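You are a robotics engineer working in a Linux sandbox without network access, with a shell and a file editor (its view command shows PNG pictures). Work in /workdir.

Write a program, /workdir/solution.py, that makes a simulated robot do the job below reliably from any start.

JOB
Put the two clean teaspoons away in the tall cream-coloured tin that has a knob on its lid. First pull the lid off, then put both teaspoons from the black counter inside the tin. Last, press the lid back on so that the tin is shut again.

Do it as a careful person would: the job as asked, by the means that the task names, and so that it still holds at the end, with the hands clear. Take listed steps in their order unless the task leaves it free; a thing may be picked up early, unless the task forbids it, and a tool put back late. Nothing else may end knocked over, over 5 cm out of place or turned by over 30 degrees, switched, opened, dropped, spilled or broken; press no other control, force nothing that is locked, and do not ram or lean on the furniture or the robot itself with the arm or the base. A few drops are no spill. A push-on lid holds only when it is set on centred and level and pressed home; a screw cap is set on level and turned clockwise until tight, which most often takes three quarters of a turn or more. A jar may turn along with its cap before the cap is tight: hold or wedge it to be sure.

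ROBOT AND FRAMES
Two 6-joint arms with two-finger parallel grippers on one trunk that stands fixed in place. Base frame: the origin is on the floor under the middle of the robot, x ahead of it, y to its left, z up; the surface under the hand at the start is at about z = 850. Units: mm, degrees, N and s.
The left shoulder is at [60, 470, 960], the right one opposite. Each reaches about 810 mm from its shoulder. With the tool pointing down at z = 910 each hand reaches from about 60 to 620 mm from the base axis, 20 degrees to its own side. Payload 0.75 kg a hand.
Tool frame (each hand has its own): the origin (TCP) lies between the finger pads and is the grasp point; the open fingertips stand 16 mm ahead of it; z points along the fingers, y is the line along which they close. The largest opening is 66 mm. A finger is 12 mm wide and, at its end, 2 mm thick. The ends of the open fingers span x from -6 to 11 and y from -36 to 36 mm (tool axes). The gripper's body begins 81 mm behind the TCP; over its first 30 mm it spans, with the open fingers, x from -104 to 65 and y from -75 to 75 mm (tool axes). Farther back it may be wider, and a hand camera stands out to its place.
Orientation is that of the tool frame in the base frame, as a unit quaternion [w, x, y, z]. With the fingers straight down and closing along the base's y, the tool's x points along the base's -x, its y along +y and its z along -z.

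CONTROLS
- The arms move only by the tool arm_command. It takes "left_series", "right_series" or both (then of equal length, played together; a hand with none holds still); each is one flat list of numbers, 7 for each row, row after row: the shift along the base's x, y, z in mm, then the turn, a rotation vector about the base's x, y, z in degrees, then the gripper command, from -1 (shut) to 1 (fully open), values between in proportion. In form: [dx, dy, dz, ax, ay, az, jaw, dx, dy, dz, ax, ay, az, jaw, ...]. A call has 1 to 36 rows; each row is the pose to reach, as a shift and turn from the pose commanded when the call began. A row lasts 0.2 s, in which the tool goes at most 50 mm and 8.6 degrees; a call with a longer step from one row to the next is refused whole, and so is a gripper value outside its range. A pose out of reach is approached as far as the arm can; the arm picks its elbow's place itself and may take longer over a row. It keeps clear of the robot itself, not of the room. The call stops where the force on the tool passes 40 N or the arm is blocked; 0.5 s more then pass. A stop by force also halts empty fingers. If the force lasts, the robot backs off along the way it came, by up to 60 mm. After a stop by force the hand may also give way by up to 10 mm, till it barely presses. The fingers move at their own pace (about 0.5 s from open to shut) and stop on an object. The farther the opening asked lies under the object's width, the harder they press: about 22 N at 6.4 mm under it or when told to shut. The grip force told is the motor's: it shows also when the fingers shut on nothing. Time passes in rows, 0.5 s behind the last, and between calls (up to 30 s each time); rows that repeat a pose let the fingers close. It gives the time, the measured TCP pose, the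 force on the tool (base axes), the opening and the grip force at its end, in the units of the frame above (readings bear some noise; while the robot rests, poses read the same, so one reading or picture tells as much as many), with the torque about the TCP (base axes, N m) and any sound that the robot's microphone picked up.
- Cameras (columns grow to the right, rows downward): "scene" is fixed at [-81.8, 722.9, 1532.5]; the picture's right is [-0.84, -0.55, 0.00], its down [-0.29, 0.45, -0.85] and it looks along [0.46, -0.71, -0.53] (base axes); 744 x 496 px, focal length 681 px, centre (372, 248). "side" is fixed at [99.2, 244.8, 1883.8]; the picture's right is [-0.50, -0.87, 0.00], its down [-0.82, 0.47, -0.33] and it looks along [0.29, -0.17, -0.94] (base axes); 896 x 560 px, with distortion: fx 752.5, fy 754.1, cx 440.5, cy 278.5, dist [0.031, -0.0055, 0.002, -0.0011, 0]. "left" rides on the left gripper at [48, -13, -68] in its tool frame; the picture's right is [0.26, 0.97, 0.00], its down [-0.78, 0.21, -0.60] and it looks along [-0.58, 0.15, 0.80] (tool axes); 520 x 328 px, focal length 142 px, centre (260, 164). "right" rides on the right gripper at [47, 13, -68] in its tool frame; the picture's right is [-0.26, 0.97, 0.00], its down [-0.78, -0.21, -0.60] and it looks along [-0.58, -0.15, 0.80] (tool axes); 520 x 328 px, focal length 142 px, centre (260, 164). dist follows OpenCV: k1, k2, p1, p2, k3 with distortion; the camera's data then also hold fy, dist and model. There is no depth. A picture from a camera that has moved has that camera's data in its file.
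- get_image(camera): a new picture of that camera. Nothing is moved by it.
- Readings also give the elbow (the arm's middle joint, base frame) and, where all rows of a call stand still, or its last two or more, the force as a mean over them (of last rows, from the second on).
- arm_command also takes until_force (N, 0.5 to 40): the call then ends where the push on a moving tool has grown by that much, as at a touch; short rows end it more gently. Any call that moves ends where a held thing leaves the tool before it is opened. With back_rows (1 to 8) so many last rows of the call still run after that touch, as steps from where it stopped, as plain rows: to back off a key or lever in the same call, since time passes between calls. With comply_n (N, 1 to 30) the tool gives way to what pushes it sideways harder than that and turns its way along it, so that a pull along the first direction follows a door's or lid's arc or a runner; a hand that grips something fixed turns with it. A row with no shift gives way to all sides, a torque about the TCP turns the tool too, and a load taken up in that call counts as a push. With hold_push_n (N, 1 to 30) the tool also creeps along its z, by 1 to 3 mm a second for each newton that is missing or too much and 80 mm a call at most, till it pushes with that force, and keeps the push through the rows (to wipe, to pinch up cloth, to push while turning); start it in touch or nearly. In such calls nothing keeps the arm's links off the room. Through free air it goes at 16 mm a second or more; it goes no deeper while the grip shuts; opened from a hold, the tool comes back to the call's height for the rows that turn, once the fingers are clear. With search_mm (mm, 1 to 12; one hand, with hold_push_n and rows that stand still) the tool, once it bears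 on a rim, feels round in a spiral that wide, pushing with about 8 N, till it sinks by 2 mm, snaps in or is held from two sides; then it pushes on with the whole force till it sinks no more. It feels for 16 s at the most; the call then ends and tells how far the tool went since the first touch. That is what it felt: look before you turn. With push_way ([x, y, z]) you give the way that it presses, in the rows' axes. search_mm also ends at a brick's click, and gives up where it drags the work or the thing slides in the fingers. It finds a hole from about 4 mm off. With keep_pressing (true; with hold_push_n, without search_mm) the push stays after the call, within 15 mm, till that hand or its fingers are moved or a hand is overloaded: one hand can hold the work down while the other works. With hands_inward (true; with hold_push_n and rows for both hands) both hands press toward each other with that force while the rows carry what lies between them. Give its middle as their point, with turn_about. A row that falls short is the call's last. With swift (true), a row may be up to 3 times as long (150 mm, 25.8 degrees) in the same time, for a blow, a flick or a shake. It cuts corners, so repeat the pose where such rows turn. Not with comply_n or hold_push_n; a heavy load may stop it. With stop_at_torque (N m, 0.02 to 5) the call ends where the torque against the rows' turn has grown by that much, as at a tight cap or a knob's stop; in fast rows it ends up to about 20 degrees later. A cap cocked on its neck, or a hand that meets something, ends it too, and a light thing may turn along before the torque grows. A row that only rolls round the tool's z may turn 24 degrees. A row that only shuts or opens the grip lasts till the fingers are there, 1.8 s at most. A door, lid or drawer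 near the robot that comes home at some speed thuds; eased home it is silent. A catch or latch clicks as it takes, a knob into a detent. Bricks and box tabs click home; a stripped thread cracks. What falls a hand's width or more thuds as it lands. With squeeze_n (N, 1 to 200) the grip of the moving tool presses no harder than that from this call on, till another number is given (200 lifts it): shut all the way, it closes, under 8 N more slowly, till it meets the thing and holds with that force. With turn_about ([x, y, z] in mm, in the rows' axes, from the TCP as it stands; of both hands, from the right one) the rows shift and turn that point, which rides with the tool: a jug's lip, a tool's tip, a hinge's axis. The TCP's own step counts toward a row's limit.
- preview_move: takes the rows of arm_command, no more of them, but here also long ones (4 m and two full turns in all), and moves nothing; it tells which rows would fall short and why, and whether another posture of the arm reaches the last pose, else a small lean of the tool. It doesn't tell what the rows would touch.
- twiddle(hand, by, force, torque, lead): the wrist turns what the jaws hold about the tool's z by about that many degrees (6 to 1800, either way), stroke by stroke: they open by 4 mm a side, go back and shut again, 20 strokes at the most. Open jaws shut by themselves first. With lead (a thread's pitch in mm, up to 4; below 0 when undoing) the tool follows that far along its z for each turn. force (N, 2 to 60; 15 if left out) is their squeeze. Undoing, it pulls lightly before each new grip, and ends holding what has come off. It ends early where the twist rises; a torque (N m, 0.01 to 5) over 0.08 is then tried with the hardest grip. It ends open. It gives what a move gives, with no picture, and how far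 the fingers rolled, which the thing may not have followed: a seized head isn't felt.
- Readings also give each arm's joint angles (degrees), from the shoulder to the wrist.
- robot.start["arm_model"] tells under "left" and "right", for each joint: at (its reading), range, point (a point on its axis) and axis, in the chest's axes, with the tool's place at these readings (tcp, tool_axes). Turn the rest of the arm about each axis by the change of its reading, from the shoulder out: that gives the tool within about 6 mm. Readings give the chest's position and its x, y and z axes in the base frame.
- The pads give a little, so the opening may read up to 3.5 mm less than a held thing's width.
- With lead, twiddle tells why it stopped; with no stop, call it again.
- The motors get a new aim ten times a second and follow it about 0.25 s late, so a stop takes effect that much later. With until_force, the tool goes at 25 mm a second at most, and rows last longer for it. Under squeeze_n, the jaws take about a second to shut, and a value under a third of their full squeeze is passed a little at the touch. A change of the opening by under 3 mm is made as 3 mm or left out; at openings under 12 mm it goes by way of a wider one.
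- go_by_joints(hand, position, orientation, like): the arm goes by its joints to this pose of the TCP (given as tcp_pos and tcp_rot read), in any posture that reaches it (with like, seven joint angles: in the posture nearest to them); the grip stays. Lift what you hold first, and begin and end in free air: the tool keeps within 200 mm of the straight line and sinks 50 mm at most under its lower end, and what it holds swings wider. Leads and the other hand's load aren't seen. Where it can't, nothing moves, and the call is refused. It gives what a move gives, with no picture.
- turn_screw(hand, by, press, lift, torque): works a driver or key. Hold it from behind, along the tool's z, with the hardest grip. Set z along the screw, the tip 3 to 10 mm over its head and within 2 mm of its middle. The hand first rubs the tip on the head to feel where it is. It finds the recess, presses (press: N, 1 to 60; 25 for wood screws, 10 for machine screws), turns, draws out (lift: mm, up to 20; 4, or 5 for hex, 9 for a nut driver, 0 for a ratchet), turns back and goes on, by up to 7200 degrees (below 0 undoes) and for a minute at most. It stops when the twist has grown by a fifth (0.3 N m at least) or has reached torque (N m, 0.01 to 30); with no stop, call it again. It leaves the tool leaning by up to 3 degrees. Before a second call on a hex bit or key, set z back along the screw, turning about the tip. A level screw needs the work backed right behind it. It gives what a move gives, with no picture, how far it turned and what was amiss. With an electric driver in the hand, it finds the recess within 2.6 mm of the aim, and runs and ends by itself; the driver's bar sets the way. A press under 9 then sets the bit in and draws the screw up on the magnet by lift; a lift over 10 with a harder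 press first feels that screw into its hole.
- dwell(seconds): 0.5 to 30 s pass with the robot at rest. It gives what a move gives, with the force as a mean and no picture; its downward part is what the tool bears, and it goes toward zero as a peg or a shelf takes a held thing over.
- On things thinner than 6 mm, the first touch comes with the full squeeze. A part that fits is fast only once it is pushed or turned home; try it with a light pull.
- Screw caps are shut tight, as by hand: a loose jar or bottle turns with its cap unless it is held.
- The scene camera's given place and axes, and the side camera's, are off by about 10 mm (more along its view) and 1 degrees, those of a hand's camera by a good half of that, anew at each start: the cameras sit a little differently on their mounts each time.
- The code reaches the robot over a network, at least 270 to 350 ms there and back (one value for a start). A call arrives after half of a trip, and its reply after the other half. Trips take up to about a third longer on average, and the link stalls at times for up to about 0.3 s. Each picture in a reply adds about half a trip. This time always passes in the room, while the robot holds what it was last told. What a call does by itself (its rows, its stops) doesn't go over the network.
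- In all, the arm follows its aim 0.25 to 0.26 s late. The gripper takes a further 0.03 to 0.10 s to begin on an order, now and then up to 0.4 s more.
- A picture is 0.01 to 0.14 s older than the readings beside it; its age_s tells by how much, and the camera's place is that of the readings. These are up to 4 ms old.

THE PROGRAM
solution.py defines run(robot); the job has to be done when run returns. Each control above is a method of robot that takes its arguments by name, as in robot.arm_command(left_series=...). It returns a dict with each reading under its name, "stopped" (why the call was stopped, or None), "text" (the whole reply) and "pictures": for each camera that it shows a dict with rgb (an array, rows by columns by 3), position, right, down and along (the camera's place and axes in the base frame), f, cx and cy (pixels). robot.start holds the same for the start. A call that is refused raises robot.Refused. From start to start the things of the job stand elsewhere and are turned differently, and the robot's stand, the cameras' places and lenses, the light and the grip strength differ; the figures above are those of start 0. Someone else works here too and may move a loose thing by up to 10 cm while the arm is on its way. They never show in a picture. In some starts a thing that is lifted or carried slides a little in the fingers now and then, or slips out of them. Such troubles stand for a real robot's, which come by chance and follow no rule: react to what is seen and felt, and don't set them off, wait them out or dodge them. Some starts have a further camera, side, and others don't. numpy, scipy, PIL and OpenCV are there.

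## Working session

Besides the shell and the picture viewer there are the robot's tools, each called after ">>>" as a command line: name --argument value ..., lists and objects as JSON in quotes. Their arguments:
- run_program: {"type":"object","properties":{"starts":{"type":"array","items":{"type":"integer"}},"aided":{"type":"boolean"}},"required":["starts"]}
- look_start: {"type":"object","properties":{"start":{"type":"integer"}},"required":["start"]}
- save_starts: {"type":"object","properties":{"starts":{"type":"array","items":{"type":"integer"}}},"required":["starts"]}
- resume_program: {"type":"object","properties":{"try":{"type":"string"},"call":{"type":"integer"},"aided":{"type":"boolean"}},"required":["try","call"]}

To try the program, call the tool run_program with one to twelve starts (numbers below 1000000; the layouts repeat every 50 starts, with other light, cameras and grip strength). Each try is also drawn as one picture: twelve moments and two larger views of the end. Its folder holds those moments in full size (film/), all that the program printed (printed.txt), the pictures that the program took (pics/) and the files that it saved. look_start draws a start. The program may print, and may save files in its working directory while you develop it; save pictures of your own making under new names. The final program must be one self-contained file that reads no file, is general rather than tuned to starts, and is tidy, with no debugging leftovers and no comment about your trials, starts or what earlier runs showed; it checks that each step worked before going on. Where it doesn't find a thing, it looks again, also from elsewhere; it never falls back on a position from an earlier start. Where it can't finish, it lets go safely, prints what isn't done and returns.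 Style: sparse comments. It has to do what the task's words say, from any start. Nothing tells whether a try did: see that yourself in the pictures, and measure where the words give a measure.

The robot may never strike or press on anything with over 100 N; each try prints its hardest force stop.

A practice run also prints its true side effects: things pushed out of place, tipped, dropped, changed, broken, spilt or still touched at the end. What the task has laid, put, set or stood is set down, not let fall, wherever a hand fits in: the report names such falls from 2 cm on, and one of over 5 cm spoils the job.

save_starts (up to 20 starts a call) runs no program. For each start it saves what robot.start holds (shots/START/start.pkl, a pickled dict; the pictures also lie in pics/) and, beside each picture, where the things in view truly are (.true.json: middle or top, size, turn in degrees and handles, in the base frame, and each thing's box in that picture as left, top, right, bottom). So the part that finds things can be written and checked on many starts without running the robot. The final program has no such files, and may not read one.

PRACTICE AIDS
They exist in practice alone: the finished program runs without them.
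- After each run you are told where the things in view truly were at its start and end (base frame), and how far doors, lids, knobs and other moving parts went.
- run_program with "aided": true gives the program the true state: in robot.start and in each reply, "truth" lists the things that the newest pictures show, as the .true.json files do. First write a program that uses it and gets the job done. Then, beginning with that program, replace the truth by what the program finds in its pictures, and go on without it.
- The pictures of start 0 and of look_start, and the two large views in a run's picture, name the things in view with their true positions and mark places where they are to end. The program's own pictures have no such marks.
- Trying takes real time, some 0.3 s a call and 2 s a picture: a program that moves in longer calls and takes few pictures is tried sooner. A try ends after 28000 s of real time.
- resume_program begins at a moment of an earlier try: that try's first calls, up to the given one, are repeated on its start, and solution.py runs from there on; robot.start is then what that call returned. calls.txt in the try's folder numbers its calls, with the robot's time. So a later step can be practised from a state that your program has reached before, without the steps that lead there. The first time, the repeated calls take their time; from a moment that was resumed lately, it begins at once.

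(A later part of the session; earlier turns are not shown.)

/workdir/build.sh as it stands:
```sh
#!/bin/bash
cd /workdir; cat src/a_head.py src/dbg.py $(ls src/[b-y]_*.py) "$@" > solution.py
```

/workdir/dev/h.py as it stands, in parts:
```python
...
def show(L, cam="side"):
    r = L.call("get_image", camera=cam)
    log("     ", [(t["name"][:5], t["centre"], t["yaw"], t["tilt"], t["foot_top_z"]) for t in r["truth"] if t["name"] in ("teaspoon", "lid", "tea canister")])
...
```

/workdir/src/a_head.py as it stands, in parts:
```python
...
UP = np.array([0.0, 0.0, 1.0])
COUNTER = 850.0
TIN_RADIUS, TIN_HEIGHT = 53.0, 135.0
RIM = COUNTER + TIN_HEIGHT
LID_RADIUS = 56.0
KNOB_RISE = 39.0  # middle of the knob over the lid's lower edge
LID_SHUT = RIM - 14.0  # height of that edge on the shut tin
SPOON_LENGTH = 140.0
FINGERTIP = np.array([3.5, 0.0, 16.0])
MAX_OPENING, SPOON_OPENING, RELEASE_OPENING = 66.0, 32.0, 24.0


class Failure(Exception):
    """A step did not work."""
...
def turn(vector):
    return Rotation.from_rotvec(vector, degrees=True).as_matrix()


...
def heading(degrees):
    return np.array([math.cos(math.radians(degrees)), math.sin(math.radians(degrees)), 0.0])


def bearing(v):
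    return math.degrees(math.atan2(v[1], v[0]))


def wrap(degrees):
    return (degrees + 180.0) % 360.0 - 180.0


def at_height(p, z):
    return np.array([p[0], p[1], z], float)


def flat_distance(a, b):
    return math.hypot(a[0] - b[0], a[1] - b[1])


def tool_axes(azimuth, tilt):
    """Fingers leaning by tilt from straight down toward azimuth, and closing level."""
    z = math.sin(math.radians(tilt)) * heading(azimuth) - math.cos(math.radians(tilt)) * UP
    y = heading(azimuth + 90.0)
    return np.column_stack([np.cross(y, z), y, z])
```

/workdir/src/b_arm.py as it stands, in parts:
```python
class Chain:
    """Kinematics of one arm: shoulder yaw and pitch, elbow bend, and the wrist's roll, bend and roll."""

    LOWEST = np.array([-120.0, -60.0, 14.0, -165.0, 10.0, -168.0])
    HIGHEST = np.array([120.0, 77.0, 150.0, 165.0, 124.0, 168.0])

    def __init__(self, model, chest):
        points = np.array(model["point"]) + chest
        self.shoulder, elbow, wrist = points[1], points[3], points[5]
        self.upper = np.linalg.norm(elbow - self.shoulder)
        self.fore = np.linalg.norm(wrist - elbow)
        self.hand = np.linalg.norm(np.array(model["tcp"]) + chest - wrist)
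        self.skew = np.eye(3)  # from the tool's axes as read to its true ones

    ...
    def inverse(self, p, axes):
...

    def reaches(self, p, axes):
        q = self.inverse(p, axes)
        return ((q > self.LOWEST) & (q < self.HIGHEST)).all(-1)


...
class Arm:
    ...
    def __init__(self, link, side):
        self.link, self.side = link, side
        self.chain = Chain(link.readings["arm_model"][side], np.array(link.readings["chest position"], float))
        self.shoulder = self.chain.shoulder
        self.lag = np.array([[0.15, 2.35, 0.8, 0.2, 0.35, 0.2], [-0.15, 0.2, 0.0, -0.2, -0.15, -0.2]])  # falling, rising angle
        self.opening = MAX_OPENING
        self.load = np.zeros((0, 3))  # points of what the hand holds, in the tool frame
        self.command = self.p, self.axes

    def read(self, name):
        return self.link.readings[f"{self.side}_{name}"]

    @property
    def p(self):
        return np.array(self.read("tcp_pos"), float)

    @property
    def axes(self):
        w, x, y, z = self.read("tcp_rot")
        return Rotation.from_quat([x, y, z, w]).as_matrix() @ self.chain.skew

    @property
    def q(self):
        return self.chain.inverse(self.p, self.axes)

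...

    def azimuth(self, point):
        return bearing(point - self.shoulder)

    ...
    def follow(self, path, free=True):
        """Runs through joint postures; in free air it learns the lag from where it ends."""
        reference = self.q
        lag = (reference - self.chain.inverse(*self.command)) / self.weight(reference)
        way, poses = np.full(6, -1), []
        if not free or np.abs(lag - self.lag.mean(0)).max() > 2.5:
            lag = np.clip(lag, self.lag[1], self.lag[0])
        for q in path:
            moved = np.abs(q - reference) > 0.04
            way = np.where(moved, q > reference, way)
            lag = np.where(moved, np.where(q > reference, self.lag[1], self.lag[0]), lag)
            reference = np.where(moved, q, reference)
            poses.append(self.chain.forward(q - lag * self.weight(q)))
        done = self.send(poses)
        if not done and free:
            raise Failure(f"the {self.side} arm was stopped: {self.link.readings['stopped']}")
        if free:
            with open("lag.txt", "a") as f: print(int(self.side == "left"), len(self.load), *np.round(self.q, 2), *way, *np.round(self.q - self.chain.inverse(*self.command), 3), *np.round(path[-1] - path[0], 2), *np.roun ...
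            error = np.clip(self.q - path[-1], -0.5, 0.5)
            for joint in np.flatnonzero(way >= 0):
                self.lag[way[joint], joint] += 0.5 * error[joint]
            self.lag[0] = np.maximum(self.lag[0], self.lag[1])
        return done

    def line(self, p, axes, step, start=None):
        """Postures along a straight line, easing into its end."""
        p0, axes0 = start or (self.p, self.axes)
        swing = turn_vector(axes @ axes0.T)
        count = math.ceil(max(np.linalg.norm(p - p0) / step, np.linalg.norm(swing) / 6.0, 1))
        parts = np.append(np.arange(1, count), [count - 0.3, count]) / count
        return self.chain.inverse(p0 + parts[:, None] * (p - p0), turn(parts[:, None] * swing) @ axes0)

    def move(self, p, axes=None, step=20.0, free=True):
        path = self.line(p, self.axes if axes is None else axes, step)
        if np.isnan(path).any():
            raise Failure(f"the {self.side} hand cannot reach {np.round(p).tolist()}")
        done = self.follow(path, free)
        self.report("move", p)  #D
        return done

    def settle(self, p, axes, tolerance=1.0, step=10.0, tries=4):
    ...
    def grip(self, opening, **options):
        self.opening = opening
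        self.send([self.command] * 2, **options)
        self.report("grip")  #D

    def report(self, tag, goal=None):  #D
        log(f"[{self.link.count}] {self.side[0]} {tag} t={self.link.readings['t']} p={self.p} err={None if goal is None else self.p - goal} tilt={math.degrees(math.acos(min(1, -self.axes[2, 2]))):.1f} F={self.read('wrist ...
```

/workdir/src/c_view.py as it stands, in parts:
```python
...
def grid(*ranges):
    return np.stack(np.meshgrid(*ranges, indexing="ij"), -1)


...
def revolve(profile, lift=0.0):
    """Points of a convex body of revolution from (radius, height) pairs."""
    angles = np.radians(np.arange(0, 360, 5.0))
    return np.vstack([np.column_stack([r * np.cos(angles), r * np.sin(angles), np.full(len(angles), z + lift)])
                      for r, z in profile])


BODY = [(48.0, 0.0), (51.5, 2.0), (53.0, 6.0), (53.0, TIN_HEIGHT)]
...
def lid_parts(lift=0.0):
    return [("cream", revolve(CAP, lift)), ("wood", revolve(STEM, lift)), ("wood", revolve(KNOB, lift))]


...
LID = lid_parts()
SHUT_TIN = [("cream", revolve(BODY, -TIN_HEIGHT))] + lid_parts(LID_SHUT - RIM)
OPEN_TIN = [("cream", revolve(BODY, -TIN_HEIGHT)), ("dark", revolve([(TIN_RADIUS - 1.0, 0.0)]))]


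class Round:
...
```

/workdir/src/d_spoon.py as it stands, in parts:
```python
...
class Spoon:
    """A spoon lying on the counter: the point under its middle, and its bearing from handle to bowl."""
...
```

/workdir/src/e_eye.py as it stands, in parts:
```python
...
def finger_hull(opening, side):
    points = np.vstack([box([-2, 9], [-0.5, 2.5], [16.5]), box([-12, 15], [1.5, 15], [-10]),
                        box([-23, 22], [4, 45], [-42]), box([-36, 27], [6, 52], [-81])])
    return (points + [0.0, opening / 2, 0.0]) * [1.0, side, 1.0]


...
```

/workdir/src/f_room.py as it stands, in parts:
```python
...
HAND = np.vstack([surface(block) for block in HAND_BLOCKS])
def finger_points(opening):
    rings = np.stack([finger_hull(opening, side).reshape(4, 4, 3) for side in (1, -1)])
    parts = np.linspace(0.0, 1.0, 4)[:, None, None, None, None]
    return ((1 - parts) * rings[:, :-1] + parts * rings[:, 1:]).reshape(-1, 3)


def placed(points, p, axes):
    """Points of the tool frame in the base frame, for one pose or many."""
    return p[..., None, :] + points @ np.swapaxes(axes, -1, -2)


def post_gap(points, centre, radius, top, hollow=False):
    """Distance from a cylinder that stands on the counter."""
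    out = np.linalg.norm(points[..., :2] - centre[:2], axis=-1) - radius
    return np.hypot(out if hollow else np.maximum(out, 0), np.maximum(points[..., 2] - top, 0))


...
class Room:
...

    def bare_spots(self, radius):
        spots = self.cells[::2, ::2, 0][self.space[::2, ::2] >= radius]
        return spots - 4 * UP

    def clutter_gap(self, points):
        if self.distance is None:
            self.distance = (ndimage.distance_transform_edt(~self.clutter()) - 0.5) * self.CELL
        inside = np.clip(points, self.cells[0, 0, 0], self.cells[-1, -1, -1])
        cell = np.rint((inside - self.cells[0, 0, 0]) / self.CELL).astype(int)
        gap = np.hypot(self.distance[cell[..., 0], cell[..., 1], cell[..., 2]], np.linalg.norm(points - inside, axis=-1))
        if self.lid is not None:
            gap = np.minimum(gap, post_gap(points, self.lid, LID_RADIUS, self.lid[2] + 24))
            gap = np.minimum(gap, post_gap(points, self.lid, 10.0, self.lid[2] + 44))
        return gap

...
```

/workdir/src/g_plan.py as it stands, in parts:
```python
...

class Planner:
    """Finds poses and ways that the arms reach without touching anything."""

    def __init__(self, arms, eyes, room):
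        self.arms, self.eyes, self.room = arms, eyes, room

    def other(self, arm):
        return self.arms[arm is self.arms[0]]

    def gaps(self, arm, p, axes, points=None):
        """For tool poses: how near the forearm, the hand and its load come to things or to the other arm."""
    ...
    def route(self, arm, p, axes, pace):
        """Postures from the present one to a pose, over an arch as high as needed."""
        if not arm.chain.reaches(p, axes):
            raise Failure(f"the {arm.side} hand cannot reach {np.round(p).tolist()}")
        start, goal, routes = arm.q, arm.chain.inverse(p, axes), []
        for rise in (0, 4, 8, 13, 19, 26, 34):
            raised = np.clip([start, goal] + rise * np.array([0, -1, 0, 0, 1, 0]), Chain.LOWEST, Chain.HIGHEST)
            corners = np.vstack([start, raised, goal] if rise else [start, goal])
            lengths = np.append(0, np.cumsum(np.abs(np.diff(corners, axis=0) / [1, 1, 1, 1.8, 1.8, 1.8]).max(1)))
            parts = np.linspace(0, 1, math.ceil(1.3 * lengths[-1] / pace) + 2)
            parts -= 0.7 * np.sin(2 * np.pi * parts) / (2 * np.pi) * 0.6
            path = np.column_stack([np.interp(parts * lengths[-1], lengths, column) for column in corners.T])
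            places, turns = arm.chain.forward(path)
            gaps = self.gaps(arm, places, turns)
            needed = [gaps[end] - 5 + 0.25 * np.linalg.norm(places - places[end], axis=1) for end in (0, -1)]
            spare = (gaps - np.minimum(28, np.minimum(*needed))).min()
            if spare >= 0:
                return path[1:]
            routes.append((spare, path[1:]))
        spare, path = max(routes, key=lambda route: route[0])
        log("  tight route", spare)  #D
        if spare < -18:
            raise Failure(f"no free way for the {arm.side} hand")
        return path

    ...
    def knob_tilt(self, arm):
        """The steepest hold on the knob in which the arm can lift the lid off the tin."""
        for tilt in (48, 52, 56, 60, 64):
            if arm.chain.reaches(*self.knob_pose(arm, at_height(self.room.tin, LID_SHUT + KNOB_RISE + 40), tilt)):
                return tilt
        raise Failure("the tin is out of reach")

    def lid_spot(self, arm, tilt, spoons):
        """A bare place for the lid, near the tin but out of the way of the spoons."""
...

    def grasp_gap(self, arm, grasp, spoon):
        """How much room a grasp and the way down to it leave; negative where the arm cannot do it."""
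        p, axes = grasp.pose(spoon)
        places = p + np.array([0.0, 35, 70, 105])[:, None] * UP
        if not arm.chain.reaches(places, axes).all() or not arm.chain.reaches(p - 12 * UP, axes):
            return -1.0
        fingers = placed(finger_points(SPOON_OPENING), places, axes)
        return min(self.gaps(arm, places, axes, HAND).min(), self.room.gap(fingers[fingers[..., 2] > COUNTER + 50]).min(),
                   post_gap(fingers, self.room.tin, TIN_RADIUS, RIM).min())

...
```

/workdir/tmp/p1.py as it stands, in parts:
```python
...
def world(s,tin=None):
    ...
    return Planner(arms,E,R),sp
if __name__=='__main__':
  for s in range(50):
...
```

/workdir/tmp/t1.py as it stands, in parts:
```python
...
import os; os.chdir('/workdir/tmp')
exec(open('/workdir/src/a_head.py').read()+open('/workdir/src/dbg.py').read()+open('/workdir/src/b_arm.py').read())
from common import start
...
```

```bash
cd /workdir; cp src/g_plan.py dev/plan_v1.py; python3 - <<'E'
s=open('src/b_arm.py').read()
s=s.replace('''    LOWEST = np.array([-120.0, -60.0, 14.0, -165.0, 10.0, -168.0])
    HIGHEST = np.array([120.0, 77.0, 150.0, 165.0, 124.0, 168.0])
''','''    LOWEST = np.array([-120.0, -60.0, 30.0, -165.0, 10.0, -166.0])
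    HIGHEST = np.array([120.0, 77.0, 150.0, 165.0, 122.0, 166.0])
    RESERVE = np.array([5.0, 2.0, 14.0, 7.0, 4.0, 7.0])  # beyond what plans may use, for corrections
''')
s=s.replace('''    def reaches(self, p, axes):
        q = self.inverse(p, axes)
        return ((q > self.LOWEST) & (q < self.HIGHEST)).all(-1)
''','''    def reaches(self, p, axes, reserve=False):
        q = self.inverse(p, axes)
        return ((q > self.LOWEST - reserve * self.RESERVE) & (q < self.HIGHEST + reserve * self.RESERVE)).all(-1)
''')
s=s.replace('''                self.command = self.p, self.axes
                return False
''','''                self.command = self.p, self.axes
                if "left the tool" in reply["stopped"]:
                    self.load = NOTHING
                    raise Failure(f"something slipped out of the {self.side} hand")
                return False
''')
s=s.replace("self.load = np.zeros((0, 3))  # points","self.load = NOTHING  # points")
s=s.replace('''        if not done and free:
            raise Failure(f"the {self.side} arm was stopped: {self.link.readings['stopped']}")
        if free:
''','''        if done and free:
''')
s=s.replace('''        path = self.line(p, self.axes if axes is None else axes, step)
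        if np.isnan(path).any():
            raise Failure(f"the {self.side} hand cannot reach {np.round(p).tolist()}")
        done = self.follow(path, free)
        self.report("move", p)  #D
        return done
''','''        """Goes straight. A stretched arm may sense a force that is not there, so in free air it starts again."""
        axes = self.axes if axes is None else axes
        for _ in range(3):
            path = self.line(p, axes, step)
            if np.isnan(path).any():
                raise Failure(f"the {self.side} hand cannot reach {np.round(p).tolist()}")
            done = self.follow(path, free)
            self.report("move", p)  #D
            if done or not self.stretched:
                break
        if free and not done:
            raise Failure(f"the {self.side} arm was stopped")
        return done
''')
s=s.replace('''    def azimuth(self, point):''','''    @property
    def stretched(self):
        return self.q[2] < 48

    def azimuth(self, point):''')
s=s.replace('''    def report(self''','''    def release(self, opening):
        self.load = NOTHING
        self.grip(opening)

    def report(self''')
open('src/b_arm.py','w').write(s)
s=open('src/a_head.py').read()
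s=s.replace('''MAX_OPENING, SPOON_OPENING, RELEASE_OPENING = 66.0, 32.0, 24.0
''','''MAX_OPENING, SPOON_OPENING = 66.0, 32.0
NOTHING = np.zeros((0, 3))
''')
open('src/a_head.py','w').write(s)
s=open('src/c_view.py').read()
s=s.replace('''SHUT_TIN = [("cream", revolve(BODY, -TIN_HEIGHT))] + lid_parts(LID_SHUT - RIM)
OPEN_TIN = [("cream", revolve(BODY, -TIN_HEIGHT)), ("dark", revolve([(TIN_RADIUS - 1.0, 0.0)]))]
''','''TIN = [("cream", revolve(BODY, -TIN_HEIGHT))]
SHUT_TIN = TIN + lid_parts(LID_SHUT - RIM)
OPEN_TIN = TIN + [("dark", revolve([(TIN_RADIUS - 1.0, 0.0)]))]
''')
open('src/c_view.py','w').write(s)
s=open('src/f_room.py').read()
a=s.index('        gap = np.hypot(self.distance[cell')
s=s[:a]+'''        return np.hypot(self.distance[cell[..., 0], cell[..., 1], cell[..., 2]], np.linalg.norm(points - inside, axis=-1))

    def tin_gap(self, points, hollow=False):
        """Distance from the tin and from its lid."""
        gap = np.full(points.shape[:-1], np.inf)
        if self.tin is not None:
            gap = post_gap(points, self.tin, TIN_RADIUS, RIM, hollow)
        if self.lid is not None:
            gap = np.minimum(gap, post_gap(points, self.lid, LID_RADIUS, self.lid[2] + 24))
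            gap = np.minimum(gap, post_gap(points, self.lid, 10.0, self.lid[2] + 44))
        return gap

    def gap(self, points):
        return np.minimum(self.clutter_gap(points), self.tin_gap(points))


'''
s=s.replace('''    def bare_spots(self, radius):
        spots = self.cells[::2, ::2, 0][self.space[::2, ::2] >= radius]
        return spots - 4 * UP
''','''    def bare_spots(self, radius, stride=2):
        spots = self.cells[::stride, ::stride, 0][self.space[::stride, ::stride] >= radius]
        return spots[self.tin_gap(spots) > radius] - 4 * UP
''')
open('src/f_room.py','w').write(s)

s=open('src/g_plan.py').read()
a=s.index('class Planner:'); b=s.index('    def grasp_gap')
head='''@dataclass(frozen=True)
class Grasp:
    """How to pinch a spoon: how far from the handle's end, which end leads, and the fingers' lean toward that end."""

    station: float
    bowl_first: bool
    lean: float

    def poses(self, middles, yaws):
        """The tool's poses, with the fingertips on the counter, for spoons that lie so."""
        axes = tool_axes(180 * self.bowl_first, -self.lean)
        p = [self.station - SPOON_LENGTH / 2, 0.0, 0.0] - at_height(axes @ (FINGERTIP - [0.1 * self.lean, 0.0, 0.0]), 0.0)
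        p[2] = -(finger_hull(0.0, 1)[:4] @ axes[2]).min()
        turns = turn(np.multiply.outer(yaws, UP))
        return middles + turns @ p, turns @ axes

    def pose(self, spoon):
        return self.poses(spoon.middle, spoon.yaw)

    def load(self):
        """The held spoon's spine in the tool frame, the leading end first."""
        spoon = Spoon(np.zeros(3), 0.0)
        p, axes = self.pose(spoon)
        return ((spoon.spine() - p) @ axes)[::-1 if self.bowl_first else 1]

    @property
    def release(self):
        """The opening through which the trailing end can slide."""
        return 22.0 if self.bowl_first else 44.0

    @property
    def cost(self):
        return 0.2 * abs(self.lean) + 0.5 * abs(self.station - 50)


GRASPS = [Grasp(*values) for values in itertools.product((45, 56, 68, 80), (True, False), range(-36, 37, 12))]


@dataclass
class Drop:
    """A straight way into the tin: the tool's places at its two ends, from the middle of the rim."""

    entry: np.ndarray
    end: np.ndarray
    axes: np.ndarray
    cost: float


@dataclass
class Pick:
    """The next move of a spoon: into the tin, or to a stage on the counter from which it can go in."""

    cost: float
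    arm: Arm
    grasp: Grasp
    stage: Spoon = None


def tightness(gap):
    return np.where(gap > 3, 2 * np.maximum(26 - gap, 0) + 6 * np.maximum(12 - gap, 0), np.inf)


'''
tail='''    def grasp_costs(self, arm, grasp, middles, yaws):
        """How poor a grasp is for each of these spoons; infinite where it or the way down to it is barred."""
        p, axes = grasp.poses(middles, yaws)
        places = p + np.array([-12.0, 0, 35, 70, 105])[:, None, None] * UP
        usable = arm.chain.reaches(places, axes).all(0)
        places, axes = places[1:, usable], axes[usable]
        fingers = placed(finger_points(SPOON_OPENING), places, axes)
        near = np.where(fingers[..., 2] > COUNTER + 50, self.room.gap(fingers), self.room.tin_gap(fingers))
        costs = np.full(len(p), np.inf)
        costs[usable] = tightness(np.minimum(self.gaps(arm, places, axes, HAND), near.min(-1)).min(0))
        return costs + grasp.cost + 40 * self.misses.count(grasp)

    def drop(self, arm, grasp):
        """The way into the tin that lets the spoon go low, and so slanted that it settles under the rim."""
        tin, azimuth, load = self.room.tin, arm.azimuth(self.room.tin), grasp.load()
        ahead, spine = heading(azimuth), load[0] - load[-1]
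        slant, foot, height, back = grid([-32, -25, -18, 18, 25, 32, 39, 46], np.arange(0.0, 29, 7),
                                         np.arange(14.0, 106, 7), [0.0, 0.5, 1.0]).reshape(-1, 4).T
        foot = foot * np.sign(slant)
        mouth = foot - back * np.tan(np.radians(slant)) * (TIN_HEIGHT + 18 - height)
        pitch = math.degrees(math.atan2(spine[2], spine[0])) - slant
        axes = turn(pitch[:, None] * heading(azimuth + 90)) @ tool_axes(azimuth, 90)
        end = foot[:, None] * ahead + (height - TIN_HEIGHT)[:, None] * UP - axes @ load[0]
        entry = mouth[:, None] * ahead + 18 * UP - axes @ load[0]
        weight = (end + axes @ load[5 if grasp.bowl_first else 9]) @ ahead
        cost = (0.5 * height + 0.8 * np.abs(mouth) + 1.5 * np.maximum(21 - np.abs(foot), 0)
                + 2 * np.maximum(np.abs(weight) - 20, 0) + 25 * (not grasp.bowl_first))
        usable = (np.abs(mouth) < 25) & (np.abs(weight) < 40) & arm.chain.reaches(tin + np.array([entry, end]), axes).all(0)
        entry, end, axes, cost = (values[usable] for values in (entry, end, axes, cost))
        places = tin + np.linspace(end, entry, 3)
        points = np.vstack([HAND[HAND[:, 2] > -100], finger_points(grasp.release), load])
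        cost += tightness(self.room.tin_gap(placed(points, places, axes), hollow=True).min((0, 2)) - 5)
        for k in np.argsort(cost)[:np.isfinite(cost).sum()]:
            if self.room.clutter_gap(placed(HAND, places[:, k], axes[k])).min() > 10:
                return Drop(entry[k], end[k], axes[k], cost[k])
        return None

    def pick(self, spoon, others):
        """The cheapest way to get a spoon into the tin, at once or after laying it down elsewhere."""
        drops = {(arm, grasp): drop.cost for arm in self.arms for grasp in GRASPS
                 if grasp.lean >= 0 and (drop := self.drop(arm, grasp))}
        here = {(arm, grasp): self.grasp_costs(arm, grasp, spoon.middle[None], [spoon.yaw])[0]
                for arm in self.arms for grasp in GRASPS}
        picks = [Pick(here[key] + cost, *key) for key, cost in drops.items()]
        if min((pick.cost for pick in picks), default=np.inf) > min(drops.values(), default=0) + self.DETOUR:
            picks += self.detours(spoon, others, here, drops)
        best = min(picks, key=lambda pick: pick.cost, default=None)
        if best is None or best.cost == np.inf:
            raise Failure("there is no way to get a teaspoon into the tin")
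        return best

    def detours(self, spoon, others, here, drops):
        stages = [(spot, yaw) for spot in self.room.bare_spots(88, 5) for yaw in range(0, 360, 30)
                  if flat_distance(spot, spoon.middle) < 450 and all(flat_distance(spot, o.middle) > 165 for o in others)]
        if not stages:
            return []
        middles, yaws = (np.array(column, float) for column in zip(*stages))
        onward = np.full(len(stages), np.inf)
        for arm in self.arms:
            for key in sorted((key for key in drops if key[0] is arm), key=lambda key: drops[key] + key[1].cost)[:4]:
                onward = np.minimum(onward, self.grasp_costs(*key, middles, yaws) + drops[key])
        onward += self.DETOUR + 0.03 * np.linalg.norm(middles - spoon.middle, axis=1)
        picks = []
        for key in sorted(here, key=here.get)[:8]:
            costs = here[key] + self.grasp_costs(*key, middles, yaws) - key[1].cost + onward
            picks.append(Pick(costs.min(), *key, Spoon(middles[costs.argmin()], yaws[costs.argmin()])))
        return picks


'''
mid=s[a:b]
mid=mid.replace('''    def __init__(self, arms, eyes, room):
        self.arms, self.eyes, self.room = arms, eyes, room
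''','''    DETOUR = 55.0

    def __init__(self, arms, eyes, room):
        self.arms, self.eyes, self.room = arms, eyes, room
        self.misses = []  # grasps that have failed
''')
mid=mid.replace("if not arm.chain.reaches(p, axes):\n            raise","if not arm.chain.reaches(p, axes, reserve=True):\n            raise")
mid=mid.replace("LID_SHUT + KNOB_RISE + 40","LID_SHUT + KNOB_RISE + 42")
mid=mid.replace("raised = np.clip([start, goal] + rise * np.array([0, -1, 0, 0, 1, 0]), Chain.LOWEST, Chain.HIGHEST)","raised = np.clip([start, goal] + rise * np.array([0, -1, 0, 0, 1, 0]),\n                             Chain.LOWEST - Chain.RESERVE, Chain.HIGHEST + Chain.RESERVE)")
open('src/g_plan.py','w').write(head+mid+tail)
s=open('tmp/p1.py').read()
s=s[:s.index("if __name__")]+'''def show(P,k):
    g=k.grasp; t=f"{k.arm.side[0]}{int(flat_distance(k.arm.shoulder,P.room.tin))} {'B' if g.bowl_first else 'H'}{g.station}/{g.lean} c{k.cost:.0f}"
    if k.stage: return t+f" ->{k.stage.middle[:2].astype(int)}{k.stage.yaw:.0f} "
    d=P.drop(k.arm,g); L=g.load(); tip=d.end+d.axes@L[0]; v=d.axes@(L[0]-L[-1]); ah=heading(k.arm.azimuth(P.room.tin))
    return t+f" h{tip[2]+135:.0f} f{tip@ah:.0f} s{math.degrees(math.atan2(v@ah,-v[2])):.0f}"
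if __name__=='__main__':
  for s in (map(int,sys.argv[1:]) if sys.argv[1:] else range(50)):
    t0=time.time(); P,sp=world(s); a=min(P.arms,key=lambda a:flat_distance(a.shoulder,P.room.tin)); tilt=P.knob_tilt(a)
    spot=P.lid_spot(a,tilt,sp); P.room.lid=spot; out=[]
    for i,x in enumerate(sp):
        try:
            k=P.pick(x,sp[i+1:]); t=show(P,k)
            if k.stage: t+=show(P,P.pick(k.stage,sp[i+1:]))
        except Failure as e: t='NONE'
        out.append(t)
    print(s,tilt,(spot-P.room.tin)[:2].round().astype(int),' | '.join(out),f'{time.time()-t0:.0f}s',flush=True)
'''
open('tmp/p1.py','w').write(s)
E
(python3 tmp/p1.py $(seq 0 24) > tmp/o1.txt 2>&1 &  python3 tmp/p1.py $(seq 25 49) > tmp/o2.txt 2>&1; wait); cat tmp/o1.txt tmp/o2.txt | sed 's/  */ /g; s/\[ /[/g'
```

```text
0 48 [160 -77] l624 B45/12 c41 h70 f-21 s-25 | r594 H68/0 c122 h105 f-21 s-32 6s
1 48 [55 -148] l700 B45/12 c49 h70 f-21 s-18 | r684 B45/12 c58 h77 f-21 s-18 2s
2 48 [58 160] l657 B45/12 c41 h70 f-21 s-25 | r701 B56/-36 c150 ->[352 -360]180 r701 B45/12 c50 h77 f-21 s-18 5s
3 48 [129 92] l637 B45/12 c41 h70 f-21 s-25 | r688 B56/12 c73 h84 f-21 s-18 2s
4 48 [67 146] l671 B45/12 c46 h77 f-21 s-18 | NONE 2s
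5 48 [24 158] l669 B45/12 c46 h77 f-21 s-18 | r794 B45/12 c159 ->[552 -120]60 r794 B56/36 c89 h98 f7 s18 4s
6 48 [68 -148] l702 B45/12 c55 h84 f-21 s-18 | r664 B45/24 c58 h63 f-21 s-18 2s
7 48 [56 157] l667 B45/12 c46 h77 f-21 s-18 | r693 B45/12 c56 h70 f-21 s-18 2s
8 48 [53 154] l679 B45/12 c46 h77 f-21 s-18 | r709 B45/12 c72 h70 f-21 s-18 2s
9 48 [62 147] l644 B45/12 c41 h70 f-21 s-25 | r787 B45/0 c159 ->[472 -480]90 r787 B45/36 c69 h84 f14 s18 5s
10 48 [33 -480] NONE | r680 B56/12 c73 h84 f-21 s-18 4s
11 48 [39 -158] l738 B45/0 c77 h105 f-14 s-18 | r672 B45/24 c58 h63 f-21 s-18 2s
12 48 [66 -471] l804 B45/36 c109 h91 f0 s18 | r647 H80/0 c121 h98 f-21 s-25 7s
13 48 [43 154] l669 B45/12 c46 h77 f-21 s-18 | NONE 3s
14 48 [129 -109] l703 B56/12 c55 h84 f-21 s-18 | r582 H68/0 c122 h105 f-21 s-32 6s
15 48 [44 157] l676 B45/12 c46 h77 f-21 s-18 | r702 B45/12 c62 h84 f-21 s-18 2s
16 48 [72 145] l653 B45/12 c41 h70 f-21 s-25 | r758 H56/0 c145 h105 f-21 s-18 4s
17 48 [11 168] l665 B45/12 c46 h77 f-21 s-18 | NONE 3s
18 48 [138 102] l604 B45/24 c41 h63 f-21 s-25 | r688 B56/0 c84 h98 f-21 s-25 3s
19 48 [127 104] l579 B45/24 c41 h63 f-21 s-25 | r686 B45/0 c79 h98 f-21 s-25 3s
20 52 [66 148] l688 B45/12 c46 h77 f-21 s-18 | r704 B45/12 c67 h70 f-21 s-18 2s
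21 48 [69 -148] l702 B45/12 c55 h84 f-21 s-18 | r686 B45/12 c58 h77 f-21 s-18 2s
22 48 [104 120] l663 B45/12 c46 h77 f-21 s-18 | r697 B56/12 c73 h84 f-21 s-18 2s
23 56 [120 169] l701 B45/12 c50 h77 f-21 s-18 | r731 B68/0 c106 h98 f-21 s-25 4s
24 52 [47 -155] l780 B45/36 c53 h84 f21 s18 | r692 B45/12 c61 h70 f-21 s-18 1s
25 48 [102 -447] l798 B45/36 c85 h84 f7 s18 | r604 H80/24 c180 h84 f-21 s-18 4s
26 48 [103 -126] l694 B56/12 c49 h84 f-21 s-18 | r623 B56/0 c88 h98 f-21 s-32 2s
27 52 [74 -140] l693 B56/12 c49 h84 f-21 s-18 | r688 B45/12 c58 h77 f-21 s-18 2s
28 48 [149 -90] l671 B45/12 c46 h77 f-21 s-18 | r564 H68/0 c122 h105 f-21 s-32 6s
29 48 [20 -163] l782 B45/36 c53 h84 f21 s18 | r684 B45/12 c58 h77 f-21 s-18 1s
30 48 [70 -149] l723 B56/0 c69 h91 f-21 s-25 | r642 B45/24 c46 h63 f-21 s-18 2s
31 48 [68 151] l670 B45/12 c46 h77 f-21 s-18 | r745 B45/0 c96 h105 f-21 s-18 1s
32 48 [46 -157] l734 B68/0 c78 h98 f-21 s-25 | r666 B45/24 c58 h63 f-21 s-18 1s
33 48 [-1 -469] NONE | r674 B68/0 c99 h98 f-21 s-32 4s
34 48 [60 160] l677 B45/12 c46 h77 f-21 s-18 | r677 B45/12 c58 h77 f-21 s-18 2s
35 48 [57 149] l675 B45/12 c46 h77 f-21 s-18 | r732 B68/0 c106 h98 f-21 s-25 5s
36 48 [66 -150] l714 B56/0 c59 h98 f-21 s-25 | r679 B45/12 c58 h77 f-21 s-18 2s
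37 52 [61 153] l695 B56/12 c49 h84 f-21 s-18 | r704 B45/12 c67 h70 f-21 s-18 1s
38 52 [69 143] l687 B45/12 c46 h77 f-21 s-18 | r751 H68/0 c131 h105 f-21 s-18 4s
39 48 [83 138] l615 B45/12 c41 h70 f-21 s-25 | r735 B45/0 c101 h105 f-14 s-18 5s
40 52 [50 156] l690 B45/12 c48 h84 f-21 s-18 | r778 B45/12 c128 ->[552 -120]60 r778 B56/36 c58 h91 f21 s18 5s
41 48 [93 141] l609 B45/24 c41 h63 f-21 s-25 | r726 B56/0 c97 h91 f-21 s-25 5s
42 48 [110 -144] l698 B56/12 c49 h84 f-21 s-18 | r676 B45/0 c82 h98 f-21 s-25 2s
43 48 [98 -129] l763 B45/36 c67 h105 f21 s18 | r636 H80/0 c122 h105 f-21 s-25 4s
44 52 [61 -148] l787 B45/36 c59 h77 f21 s18 | r690 B45/12 c60 h84 f-21 s-18 1s
45 48 [61 148] l669 B45/12 c46 h77 f-21 s-18 | r707 B45/12 c72 h70 f-21 s-18 2s
46 48 [30 -156] l757 B45/36 c84 h105 f28 s18 | r668 B45/24 c58 h63 f-21 s-18 2s
47 48 [71 146] l614 B45/24 c41 h63 f-21 s-25 | r783 B45/12 c129 ->[432 -440]60 r783 B45/36 c53 h84 f21 s18 6s
48 48 [110 -125] l700 B45/12 c49 h70 f-21 s-18 | r652 B68/0 c91 h98 f-21 s-32 5s
49 48 [33 156] l678 B45/12 c46 h77 f-21 s-18 | r767 B68/36 c97 h98 f28 s18 4s
```

```bash
cd /workdir; python3 - <<'E'
s=open('src/g_plan.py').read()
a=s.index('    def drop(self'); b=s.index('    def pick(self')
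s=s[:a]+'''    def drop(self, arm, grasp):
        """The way into the tin that lets the spoon go low, and so slanted that it settles under the rim."""
        tin, load = self.room.tin, grasp.load()
        spine = load[0] - load[-1]
        slant, foot, height, back, swing = grid([-32, -25, -18, 18, 25, 32, 39, 46], np.arange(0.0, 29, 7),
                                                np.arange(14.0, 106, 7), [0.0, 0.5, 1.0], [-16, 0, 16]).reshape(-1, 5).T
        foot = foot * np.sign(slant)
        mouth = foot - back * np.tan(np.radians(slant)) * (TIN_HEIGHT + 18 - height)
        turns = turn((arm.azimuth(tin) + swing)[:, None] * UP)
        pitch = math.degrees(math.atan2(spine[2], spine[0])) - slant
        ahead, axes = turns[..., 0], turns @ turn(pitch[:, None] * heading(90)) @ tool_axes(0, 90)
        end = foot[:, None] * ahead + (height - TIN_HEIGHT)[:, None] * UP - axes @ load[0]
        entry = mouth[:, None] * ahead + 18 * UP - axes @ load[0]
        weight = np.linalg.norm((end + axes @ load[5 if grasp.bowl_first else 9])[:, :2], axis=1)
        cost = (0.6 * height + 0.7 * np.abs(mouth) + 1.5 * np.maximum(21 - np.abs(foot), 0) + 0.3 * np.abs(swing)
                + 2 * np.maximum(weight - 20, 0) + 25 * (not grasp.bowl_first))
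        usable = (np.abs(mouth) < 28) & (weight < 40) & arm.chain.reaches(tin + np.array([entry, end]), axes).all(0)
        points = np.vstack([HAND[HAND[:, 2] > -100], finger_points(grasp.release), load])
        best = None
        for k in sorted(np.flatnonzero(usable), key=lambda k: cost[k]):
            if best and cost[k] > best.cost:
                break
            places = tin + np.linspace(end[k], entry[k], 3)
            gap = self.room.tin_gap(placed(points, places, axes[k]), hollow=True).min()
            total = cost[k] + 3 * max(19 - gap, 0)
            if gap > 11 and not (best and total > best.cost):
                if self.room.clutter_gap(placed(HAND, places, axes[k])).min() > 10:
                    best = Drop(entry[k], end[k], axes[k], total)
        return best

'''+s[b:]
open('src/g_plan.py','w').write(s)
s=open('tmp/p1.py').read()
s=s.replace('''s{math.degrees(math.atan2(v@ah,-v[2])):.0f}"''','''s{math.degrees(math.atan2(v@ah,-v[2])):.0f} w{wrap(bearing(d.axes[:,2])-bearing(ah)):.0f}"''').replace("print(s,tilt,(spot-P.room.tin)[:2].round().astype(int),","print(s,")
open('tmp/p1.py','w').write(s)
E
(python3 tmp/p1.py 0 1 2 4 5 9 10 12 13 > tmp/o1.txt 2>&1 &  python3 tmp/p1.py 14 16 17 25 30 33 38 43 46 49 > tmp/o2.txt 2>&1; wait); cat tmp/o1.txt tmp/o2.txt | sed 's/  */ /g; s/\[ /[/g'
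```

```text
0 l624 B45/12 c40 h56 f-21 s-25 w0 | r594 B80/0 c109 h98 f-20 s-31 w16 13s
1 l700 B45/0 c50 h70 f-27 s-17 w16 | r684 B45/12 c56 h63 f-28 s-18 w0 12s
2 l657 B45/12 c40 h56 f-21 s-25 w0 | r701 B56/-36 c149 ->[392 -360]180 r701 B45/0 c50 h70 f-27 s-17 w16 21s
4 l671 B45/12 c44 h63 f-28 s-18 w0 | r829 B45/-24 c211 ->[512 -520]30 r829 B45/36 c111 h105 f13 s45 w16 13s
5 l669 B45/12 c44 h63 f-28 s-18 w0 | r794 B45/12 c79 h98 f20 s24 w16 8s
9 l644 B45/12 c40 h56 f-21 s-25 w0 | r787 B56/12 c100 h98 f20 s17 w16 11s
10 l820 B45/36 c74 h98 f20 s38 w-16 | r680 B45/0 c74 h70 f-27 s-17 w16 6s
12 l804 B45/36 c70 h91 f20 s31 w-16 | r647 H80/0 c121 h84 f-21 s-32 w0 8s
13 l669 B45/12 c44 h63 f-28 s-18 w0 | r818 B45/0 c165 ->[472 -480]90 r818 B45/36 c74 h98 f20 s38 w16 11s
14 l703 B45/0 c50 h70 f-27 s-17 w-16 | r582 B80/0 c109 h98 f-20 s-31 w16 13s
16 l653 B45/12 c40 h56 f-21 s-25 w0 | r758 B56/12 c100 h98 f20 s17 w16 14s
17 l665 B45/12 c44 h63 f-28 s-18 w0 | NONE 8s
25 l798 B45/24 c69 h84 f20 s24 w-16 | r604 H80/24 c179 h63 f-21 s-25 w0 9s
30 l723 B45/0 c55 h70 f-20 s-17 w16 | r642 B45/24 c43 h56 f-28 s-18 w0 11s
33 NONE | r674 B68/0 c99 h84 f-21 s-32 w0 9s
38 l687 B45/12 c44 h63 f-28 s-18 w0 | r751 B45/12 c72 h91 f20 s17 w16 11s
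43 l763 B45/36 c57 h70 f27 s17 w16 | r636 H80/0 c121 h84 f-21 s-32 w0 12s
46 l757 B45/36 c57 h70 f27 s17 w16 | r668 B45/12 c56 h63 f-28 s-18 w0 11s
49 l678 B45/12 c44 h63 f-28 s-18 w0 | r767 B45/24 c63 h77 f20 s17 w-16 10s
```

```bash
cd /workdir; grep -ho "limit at [0-9]* N" runs/02*/dbg.txt | sort | uniq -c | tr '\n' ' '; python3 - <<'E'
s=open('src/g_plan.py').read()
a=s.index('        usable = (np.abs(mouth) < 28)'); b=s.index('    def pick(self')
s=s[:a]+'''        ends = tin + np.array([entry, end])
        usable = (np.abs(mouth) < 28) & (weight < 40) & arm.chain.reaches(ends, axes, reserve=0.8).all(0)
        ends, axes = ends[:, usable], axes[usable]
        gap = self.room.tin_gap(placed(np.vstack([finger_points(grasp.release), load]), ends[1], axes), hollow=True).min(1)
        stretch = np.maximum(Chain.LOWEST - arm.chain.inverse(ends, axes), 0).max((0, 2))
        cost = cost[usable] + 3 * np.maximum(19 - gap, 0) + 7 * stretch
        for k in sorted(np.flatnonzero(gap > 11), key=lambda k: cost[k]):
            if self.room.gap(placed(HAND, np.linspace(*ends[:, k], 3), axes[k])).min() > 12:
                return Drop(*(ends[:, k] - tin), axes[k], cost[k])
        return None

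'''+s[b:]
s=s.replace("grid([-32, -25, -18, 18, 25, 32, 39, 46], np","grid([-32, -25, -18, *range(18, 54, 7)], np")
s=s.replace("reaches(p, axes, reserve=True)","reaches(p, axes, reserve=1.0)")
open('src/g_plan.py','w').write(s)
s=open('src/b_arm.py').read()
s=s.replace("reserve=False","reserve=0.0")
open('src/b_arm.py','w').write(s)
s=open('tmp/p1.py').read()
s=s.replace(''':.0f}"
if __name__''',''':.0f} e{k.arm.chain.inverse(P.room.tin+d.end,d.axes)[2]:.0f}"
if __name__''')
open('tmp/p1.py','w').write(s)
E
(python3 tmp/p1.py 0 1 4 5 10 12 13 > tmp/o1.txt 2>&1 &  python3 tmp/p1.py 17 25 33 43 46 > tmp/o2.txt 2>&1; wait); cat tmp/o1.txt tmp/o2.txt | sed 's/  */ /g; s/\[ /[/g'
```

```text
     15 limit at 40 N 0 l624 B45/12 c40 h56 f-21 s-25 w0 e70 | r594 B80/0 c109 h98 f-20 s-31 w16 e82 8s
1 l700 B45/0 c49 h70 f-21 s-25 w0 e53 | r684 B45/12 c56 h63 f-28 s-18 w0 e62 5s
4 l671 B45/12 c44 h63 f-28 s-18 w0 e66 | r829 B45/-24 c219 ->[512 -520]30 r829 B45/36 c119 h98 f20 s38 w16 e24 9s
5 l669 B45/12 c44 h63 f-28 s-18 w0 e67 | r794 B45/12 c79 h98 f20 s24 w16 e33 4s
10 l820 B45/36 c74 h98 f20 s38 w-16 e31 | r680 B45/0 c74 h70 f-27 s-17 w-16 e68 3s
12 l804 B45/36 c70 h91 f20 s31 w-16 e34 | r647 H80/0 c121 h84 f-21 s-32 w0 e61 6s
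13 l669 B45/12 c44 h63 f-28 s-18 w0 e67 | r818 B45/0 c165 ->[472 -480]90 r818 B45/36 c74 h98 f20 s38 w16 e32 8s
17 l665 B45/12 c44 h63 f-28 s-18 w0 e68 | NONE 5s
25 l798 B45/24 c69 h84 f20 s24 w-16 e33 | r604 H80/24 c179 h63 f-21 s-25 w0 e61 5s
33 NONE | r674 B68/0 c99 h84 f-21 s-32 w0 e58 6s
43 l763 B45/36 c57 h70 f27 s17 w-16 e35 | r636 H80/0 c121 h84 f-21 s-32 w0 e65 7s
46 l757 B45/36 c57 h70 f27 s17 w-16 e38 | r668 B45/12 c56 h63 f-28 s-18 w0 e67 4s
```

```bash
cd /workdir; cat > tmp/p2.py <<'E'
__name__='x'; exec(open('/workdir/tmp/p1.py').read())
P,sp=world(33); arm=P.arms[0]; g=Grasp(45,True,36); tin=P.room.tin; load=g.load(); spine=load[0]-load[-1]
print(load[[0,5,-1]], arm.chain.upper, arm.chain.fore, arm.chain.hand)
for slant in (39,46,53):
  for foot in (0,14):
    for height in (98,105,112):
      for swing in (0,-16):
        T=turn((arm.azimuth(tin)+swing)*UP); pitch=math.degrees(math.atan2(spine[2],spine[0]))-slant
        ahead,axes=T[:,0],T@turn(pitch*heading(90))@tool_axes(0,90)
        end=foot*ahead+(height-135)*UP-axes@load[0]
        pts=placed(np.vstack([finger_points(22),load]),tin+end,axes)
        gp=P.room.tin_gap(pts,True)
        if swing: print(slant,foot,height,swing,'tcp',round(flat_distance(tin+end,arm.shoulder)),round(end[2]),arm.chain.inverse(tin+end,axes).round(),gp[:-15].min().round(),gp[-15:].min().round(),round(np.linalg.norm((end+axes@load[5])[:2])))
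E
python3 tmp/p2.py
```

```text
[[ 80.   -0.   67.4]
 [ 42.5  -0.   34. ]
 [-36.2   0.  -10.8]] 305.9002124876674 299.98379956257634 199.7072607593425
39 0 98 -16 tcp 793 37 [-39.  nan  nan  nan  nan  nan] 30.0 11.0 37
39 0 105 -16 tcp 793 44 [-39.  nan  nan  nan  nan  nan] 36.0 15.0 37
39 0 112 -16 tcp 793 51 [-39.  nan  nan  nan  nan  nan] 43.0 20.0 37
39 14 98 -16 tcp 807 37 [-40.  nan  nan  nan  nan  nan] 25.0 23.0 23
39 14 105 -16 tcp 807 44 [-40.  nan  nan  nan  nan  nan] 32.0 27.0 23
39 14 112 -16 tcp 807 51 [-40.  nan  nan  nan  nan  nan] 39.0 30.0 23
46 0 98 -16 tcp 785 27 [ -39.   83.   13. -127.   29.  126.] 25.0 5.0 41
46 0 105 -16 tcp 785 34 [ -39.   82.   12. -126.   29.  124.] 31.0 8.0 41
46 0 112 -16 tcp 785 41 [ -39.   82.   12. -125.   28.  123.] 38.0 14.0 41
46 14 98 -16 tcp 799 27 [-40.  nan  nan  nan  nan  nan] 19.0 15.0 27
46 14 105 -16 tcp 799 34 [-40.  nan  nan  nan  nan  nan] 26.0 19.0 27
46 14 112 -16 tcp 799 41 [-40.  nan  nan  nan  nan  nan] 32.0 23.0 27
53 0 98 -16 tcp 778 17 [ -39.   86.   13. -141.   36.  138.] 23.0 1.0 44
53 0 105 -16 tcp 778 24 [ -39.   85.   13. -140.   36.  138.] 28.0 1.0 44
53 0 112 -16 tcp 778 31 [ -39.   84.   14. -140.   35.  137.] 33.0 7.0 44
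53 14 98 -16 tcp 792 17 [-39.  nan  nan  nan  nan  nan] 14.0 8.0 30
53 14 105 -16 tcp 792 24 [-39.  nan  nan  nan  nan  nan] 20.0 11.0 30
53 14 112 -16 tcp 792 31 [-39.  nan  nan  nan  nan  nan] 26.0 17.0 30
```

```bash
cd /workdir; python3 - <<'E'
s=open('src/g_plan.py').read()
s=s.replace('''[0.0, 0.5, 1.0], [-16, 0, 16]).reshape(-1, 5).T''','''[0.0, 0.35, 0.7, 1.0],
                                                [-17, -8, 0, 8, 17]).reshape(-1, 5).T''')
s=s.replace("np.arange(14.0, 106, 7)","np.arange(35.0, 106, 7)")
s=s.replace('''GRASPS = [Grasp(*values) for values in itertools.product((45, 56, 68, 80), (True, False), range(-36, 37, 12))]''','''GRASPS = [Grasp(*values) for values in itertools.product((45, 56, 68, 80), (True, False), range(-36, 37, 12))]
GRASPS.append(Grasp(38, True, 36))  # reaches farthest, but has little to pinch''')
s=s.replace("0.5 * abs(self.station - 50)","0.5 * abs(self.station - 50) + 25 * (self.station < 45)")
open('src/g_plan.py','w').write(s)
E
(python3 tmp/p1.py 4 10 13 > tmp/o1.txt 2>&1 &  python3 tmp/p1.py 17 33 1 > tmp/o2.txt 2>&1; wait); cat tmp/o1.txt tmp/o2.txt | sed 's/  */ /g; s/\[ /[/g'
```

```text
4 l671 B45/12 c43 h63 f-21 s-18 w0 e64 | r829 B45/-24 c198 ->[512 -520]30 r829 B45/36 c98 h98 f14 s32 w8 e28 15s
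10 l820 B45/24 c71 h98 f21 s32 w-8 e30 | r680 B45/0 c72 h70 f-28 s-25 w-8 e62 7s
13 l669 B45/12 c43 h63 f-21 s-18 w0 e65 | r818 B56/12 c125 h105 f7 s25 w8 e29 9s
17 l665 B45/12 c42 h56 f-21 s-25 w0 e56 | r853 B56/0 c245 ->[472 -440]60 r853 B38/36 c150 h105 f14 s46 w8 e27 17s
33 NONE | r674 B68/0 c99 h91 f-28 s-32 w0 e60 9s
1 l700 B45/0 c48 h70 f-28 s-18 w-8 e64 | r684 B45/12 c55 h63 f-21 s-18 w0 e59 9s
```

```bash
cd /workdir; sed -i 's/Grasp(45,True,36)/Grasp(38,True,36)/; s/for swing in (0,-16)/for swing in (0,-8)/; s/for foot in (0,14)/for foot in (7,14)/; s/(98,105,112)/(105,112)/' tmp/p2.py; python3 tmp/p2.py
```

```text
[[ 85.6  -0.   71.5]
 [ 48.1  -0.   38.1]
 [-30.6   0.   -6.7]] 305.9002124876674 299.98379956257634 199.7072607593425
39 7 105 -8 tcp 793 49 [ -43.   77.   16. -123.   14.  123.] 40.0 21.0 30
39 7 112 -8 tcp 793 56 [ -43.   77.   15. -119.   13.  119.] 47.0 25.0 30
39 14 105 -8 tcp 800 49 [-43.  nan  nan  nan  nan  nan] 38.0 27.0 23
39 14 112 -8 tcp 800 56 [-43.  nan  nan  nan  nan  nan] 45.0 30.0 23
46 7 105 -8 tcp 784 39 [ -43.   76.   24. -152.   25.  152.] 35.0 14.0 34
46 7 112 -8 tcp 784 46 [ -43.   75.   24. -151.   24.  151.] 41.0 18.0 34
46 14 105 -8 tcp 791 39 [ -43.   80.   17. -148.   22.  147.] 32.0 19.0 27
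46 14 112 -8 tcp 791 46 [ -43.   79.   16. -147.   21.  146.] 39.0 23.0 27
53 7 105 -8 tcp 777 28 [ -43.   79.   25. -160.   35.  160.] 30.0 8.0 37
53 7 112 -8 tcp 777 35 [ -43.   78.   25. -160.   34.  159.] 36.0 11.0 37
53 14 105 -8 tcp 784 28 [ -43.   82.   19. -159.   32.  158.] 27.0 11.0 30
53 14 112 -8 tcp 784 35 [ -43.   81.   19. -158.   31.  157.] 33.0 17.0 30
```

```bash
cd /workdir; cat > tmp/p2.py <<'E'
__name__='x'; exec(open('/workdir/tmp/p1.py').read())
P,sp=world(33); arm=P.arms[0]
for g in (Grasp(38,True,36),Grasp(45,True,36),Grasp(45,True,24)):
    print(g,P.drop(arm,g),P.grasp_costs(arm,g,sp[0].middle[None],[sp[0].yaw]), arm.chain.inverse(*g.pose(sp[0])))
g=Grasp(38,True,36); load=g.load(); spine=load[0]-load[-1]; tin=P.room.tin
T=turn((arm.azimuth(tin)-8)*UP); pitch=math.degrees(math.atan2(spine[2],spine[0]))-46
ahead,axes=T[:,0],T@turn(pitch*heading(90))@tool_axes(0,90)
for m,z in ((7,-30),(-10,18),(-27,18)):
    e=tin+m*ahead+z*UP-axes@load[0]; print(arm.chain.inverse(e,axes),P.room.gap(placed(HAND,e,axes)).min())
E
python3 tmp/p2.py
```

```text
Grasp(station=38, bowl_first=True, lean=36) None [38.2] [-19.7  45.4  74.4 -42.5  55.  -86.2]
Grasp(station=45, bowl_first=True, lean=36) None [9.7] [-20.5  45.8  73.7 -42.4  54.8 -87.1]
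Grasp(station=45, bowl_first=True, lean=24) None [7.3] [ -24.6   46.4   67.8  -25.8   58.1 -102.3]
[ -42.6   76.    24.  -151.9   24.9  151.7] 7.313708498984761
[ -42.3   66.4   33.7 -151.3   25.2  151.1] 28.984845004941285
[ -41.9   61.5   43.2 -154.6   29.4  154.9] 28.984845004941285
```

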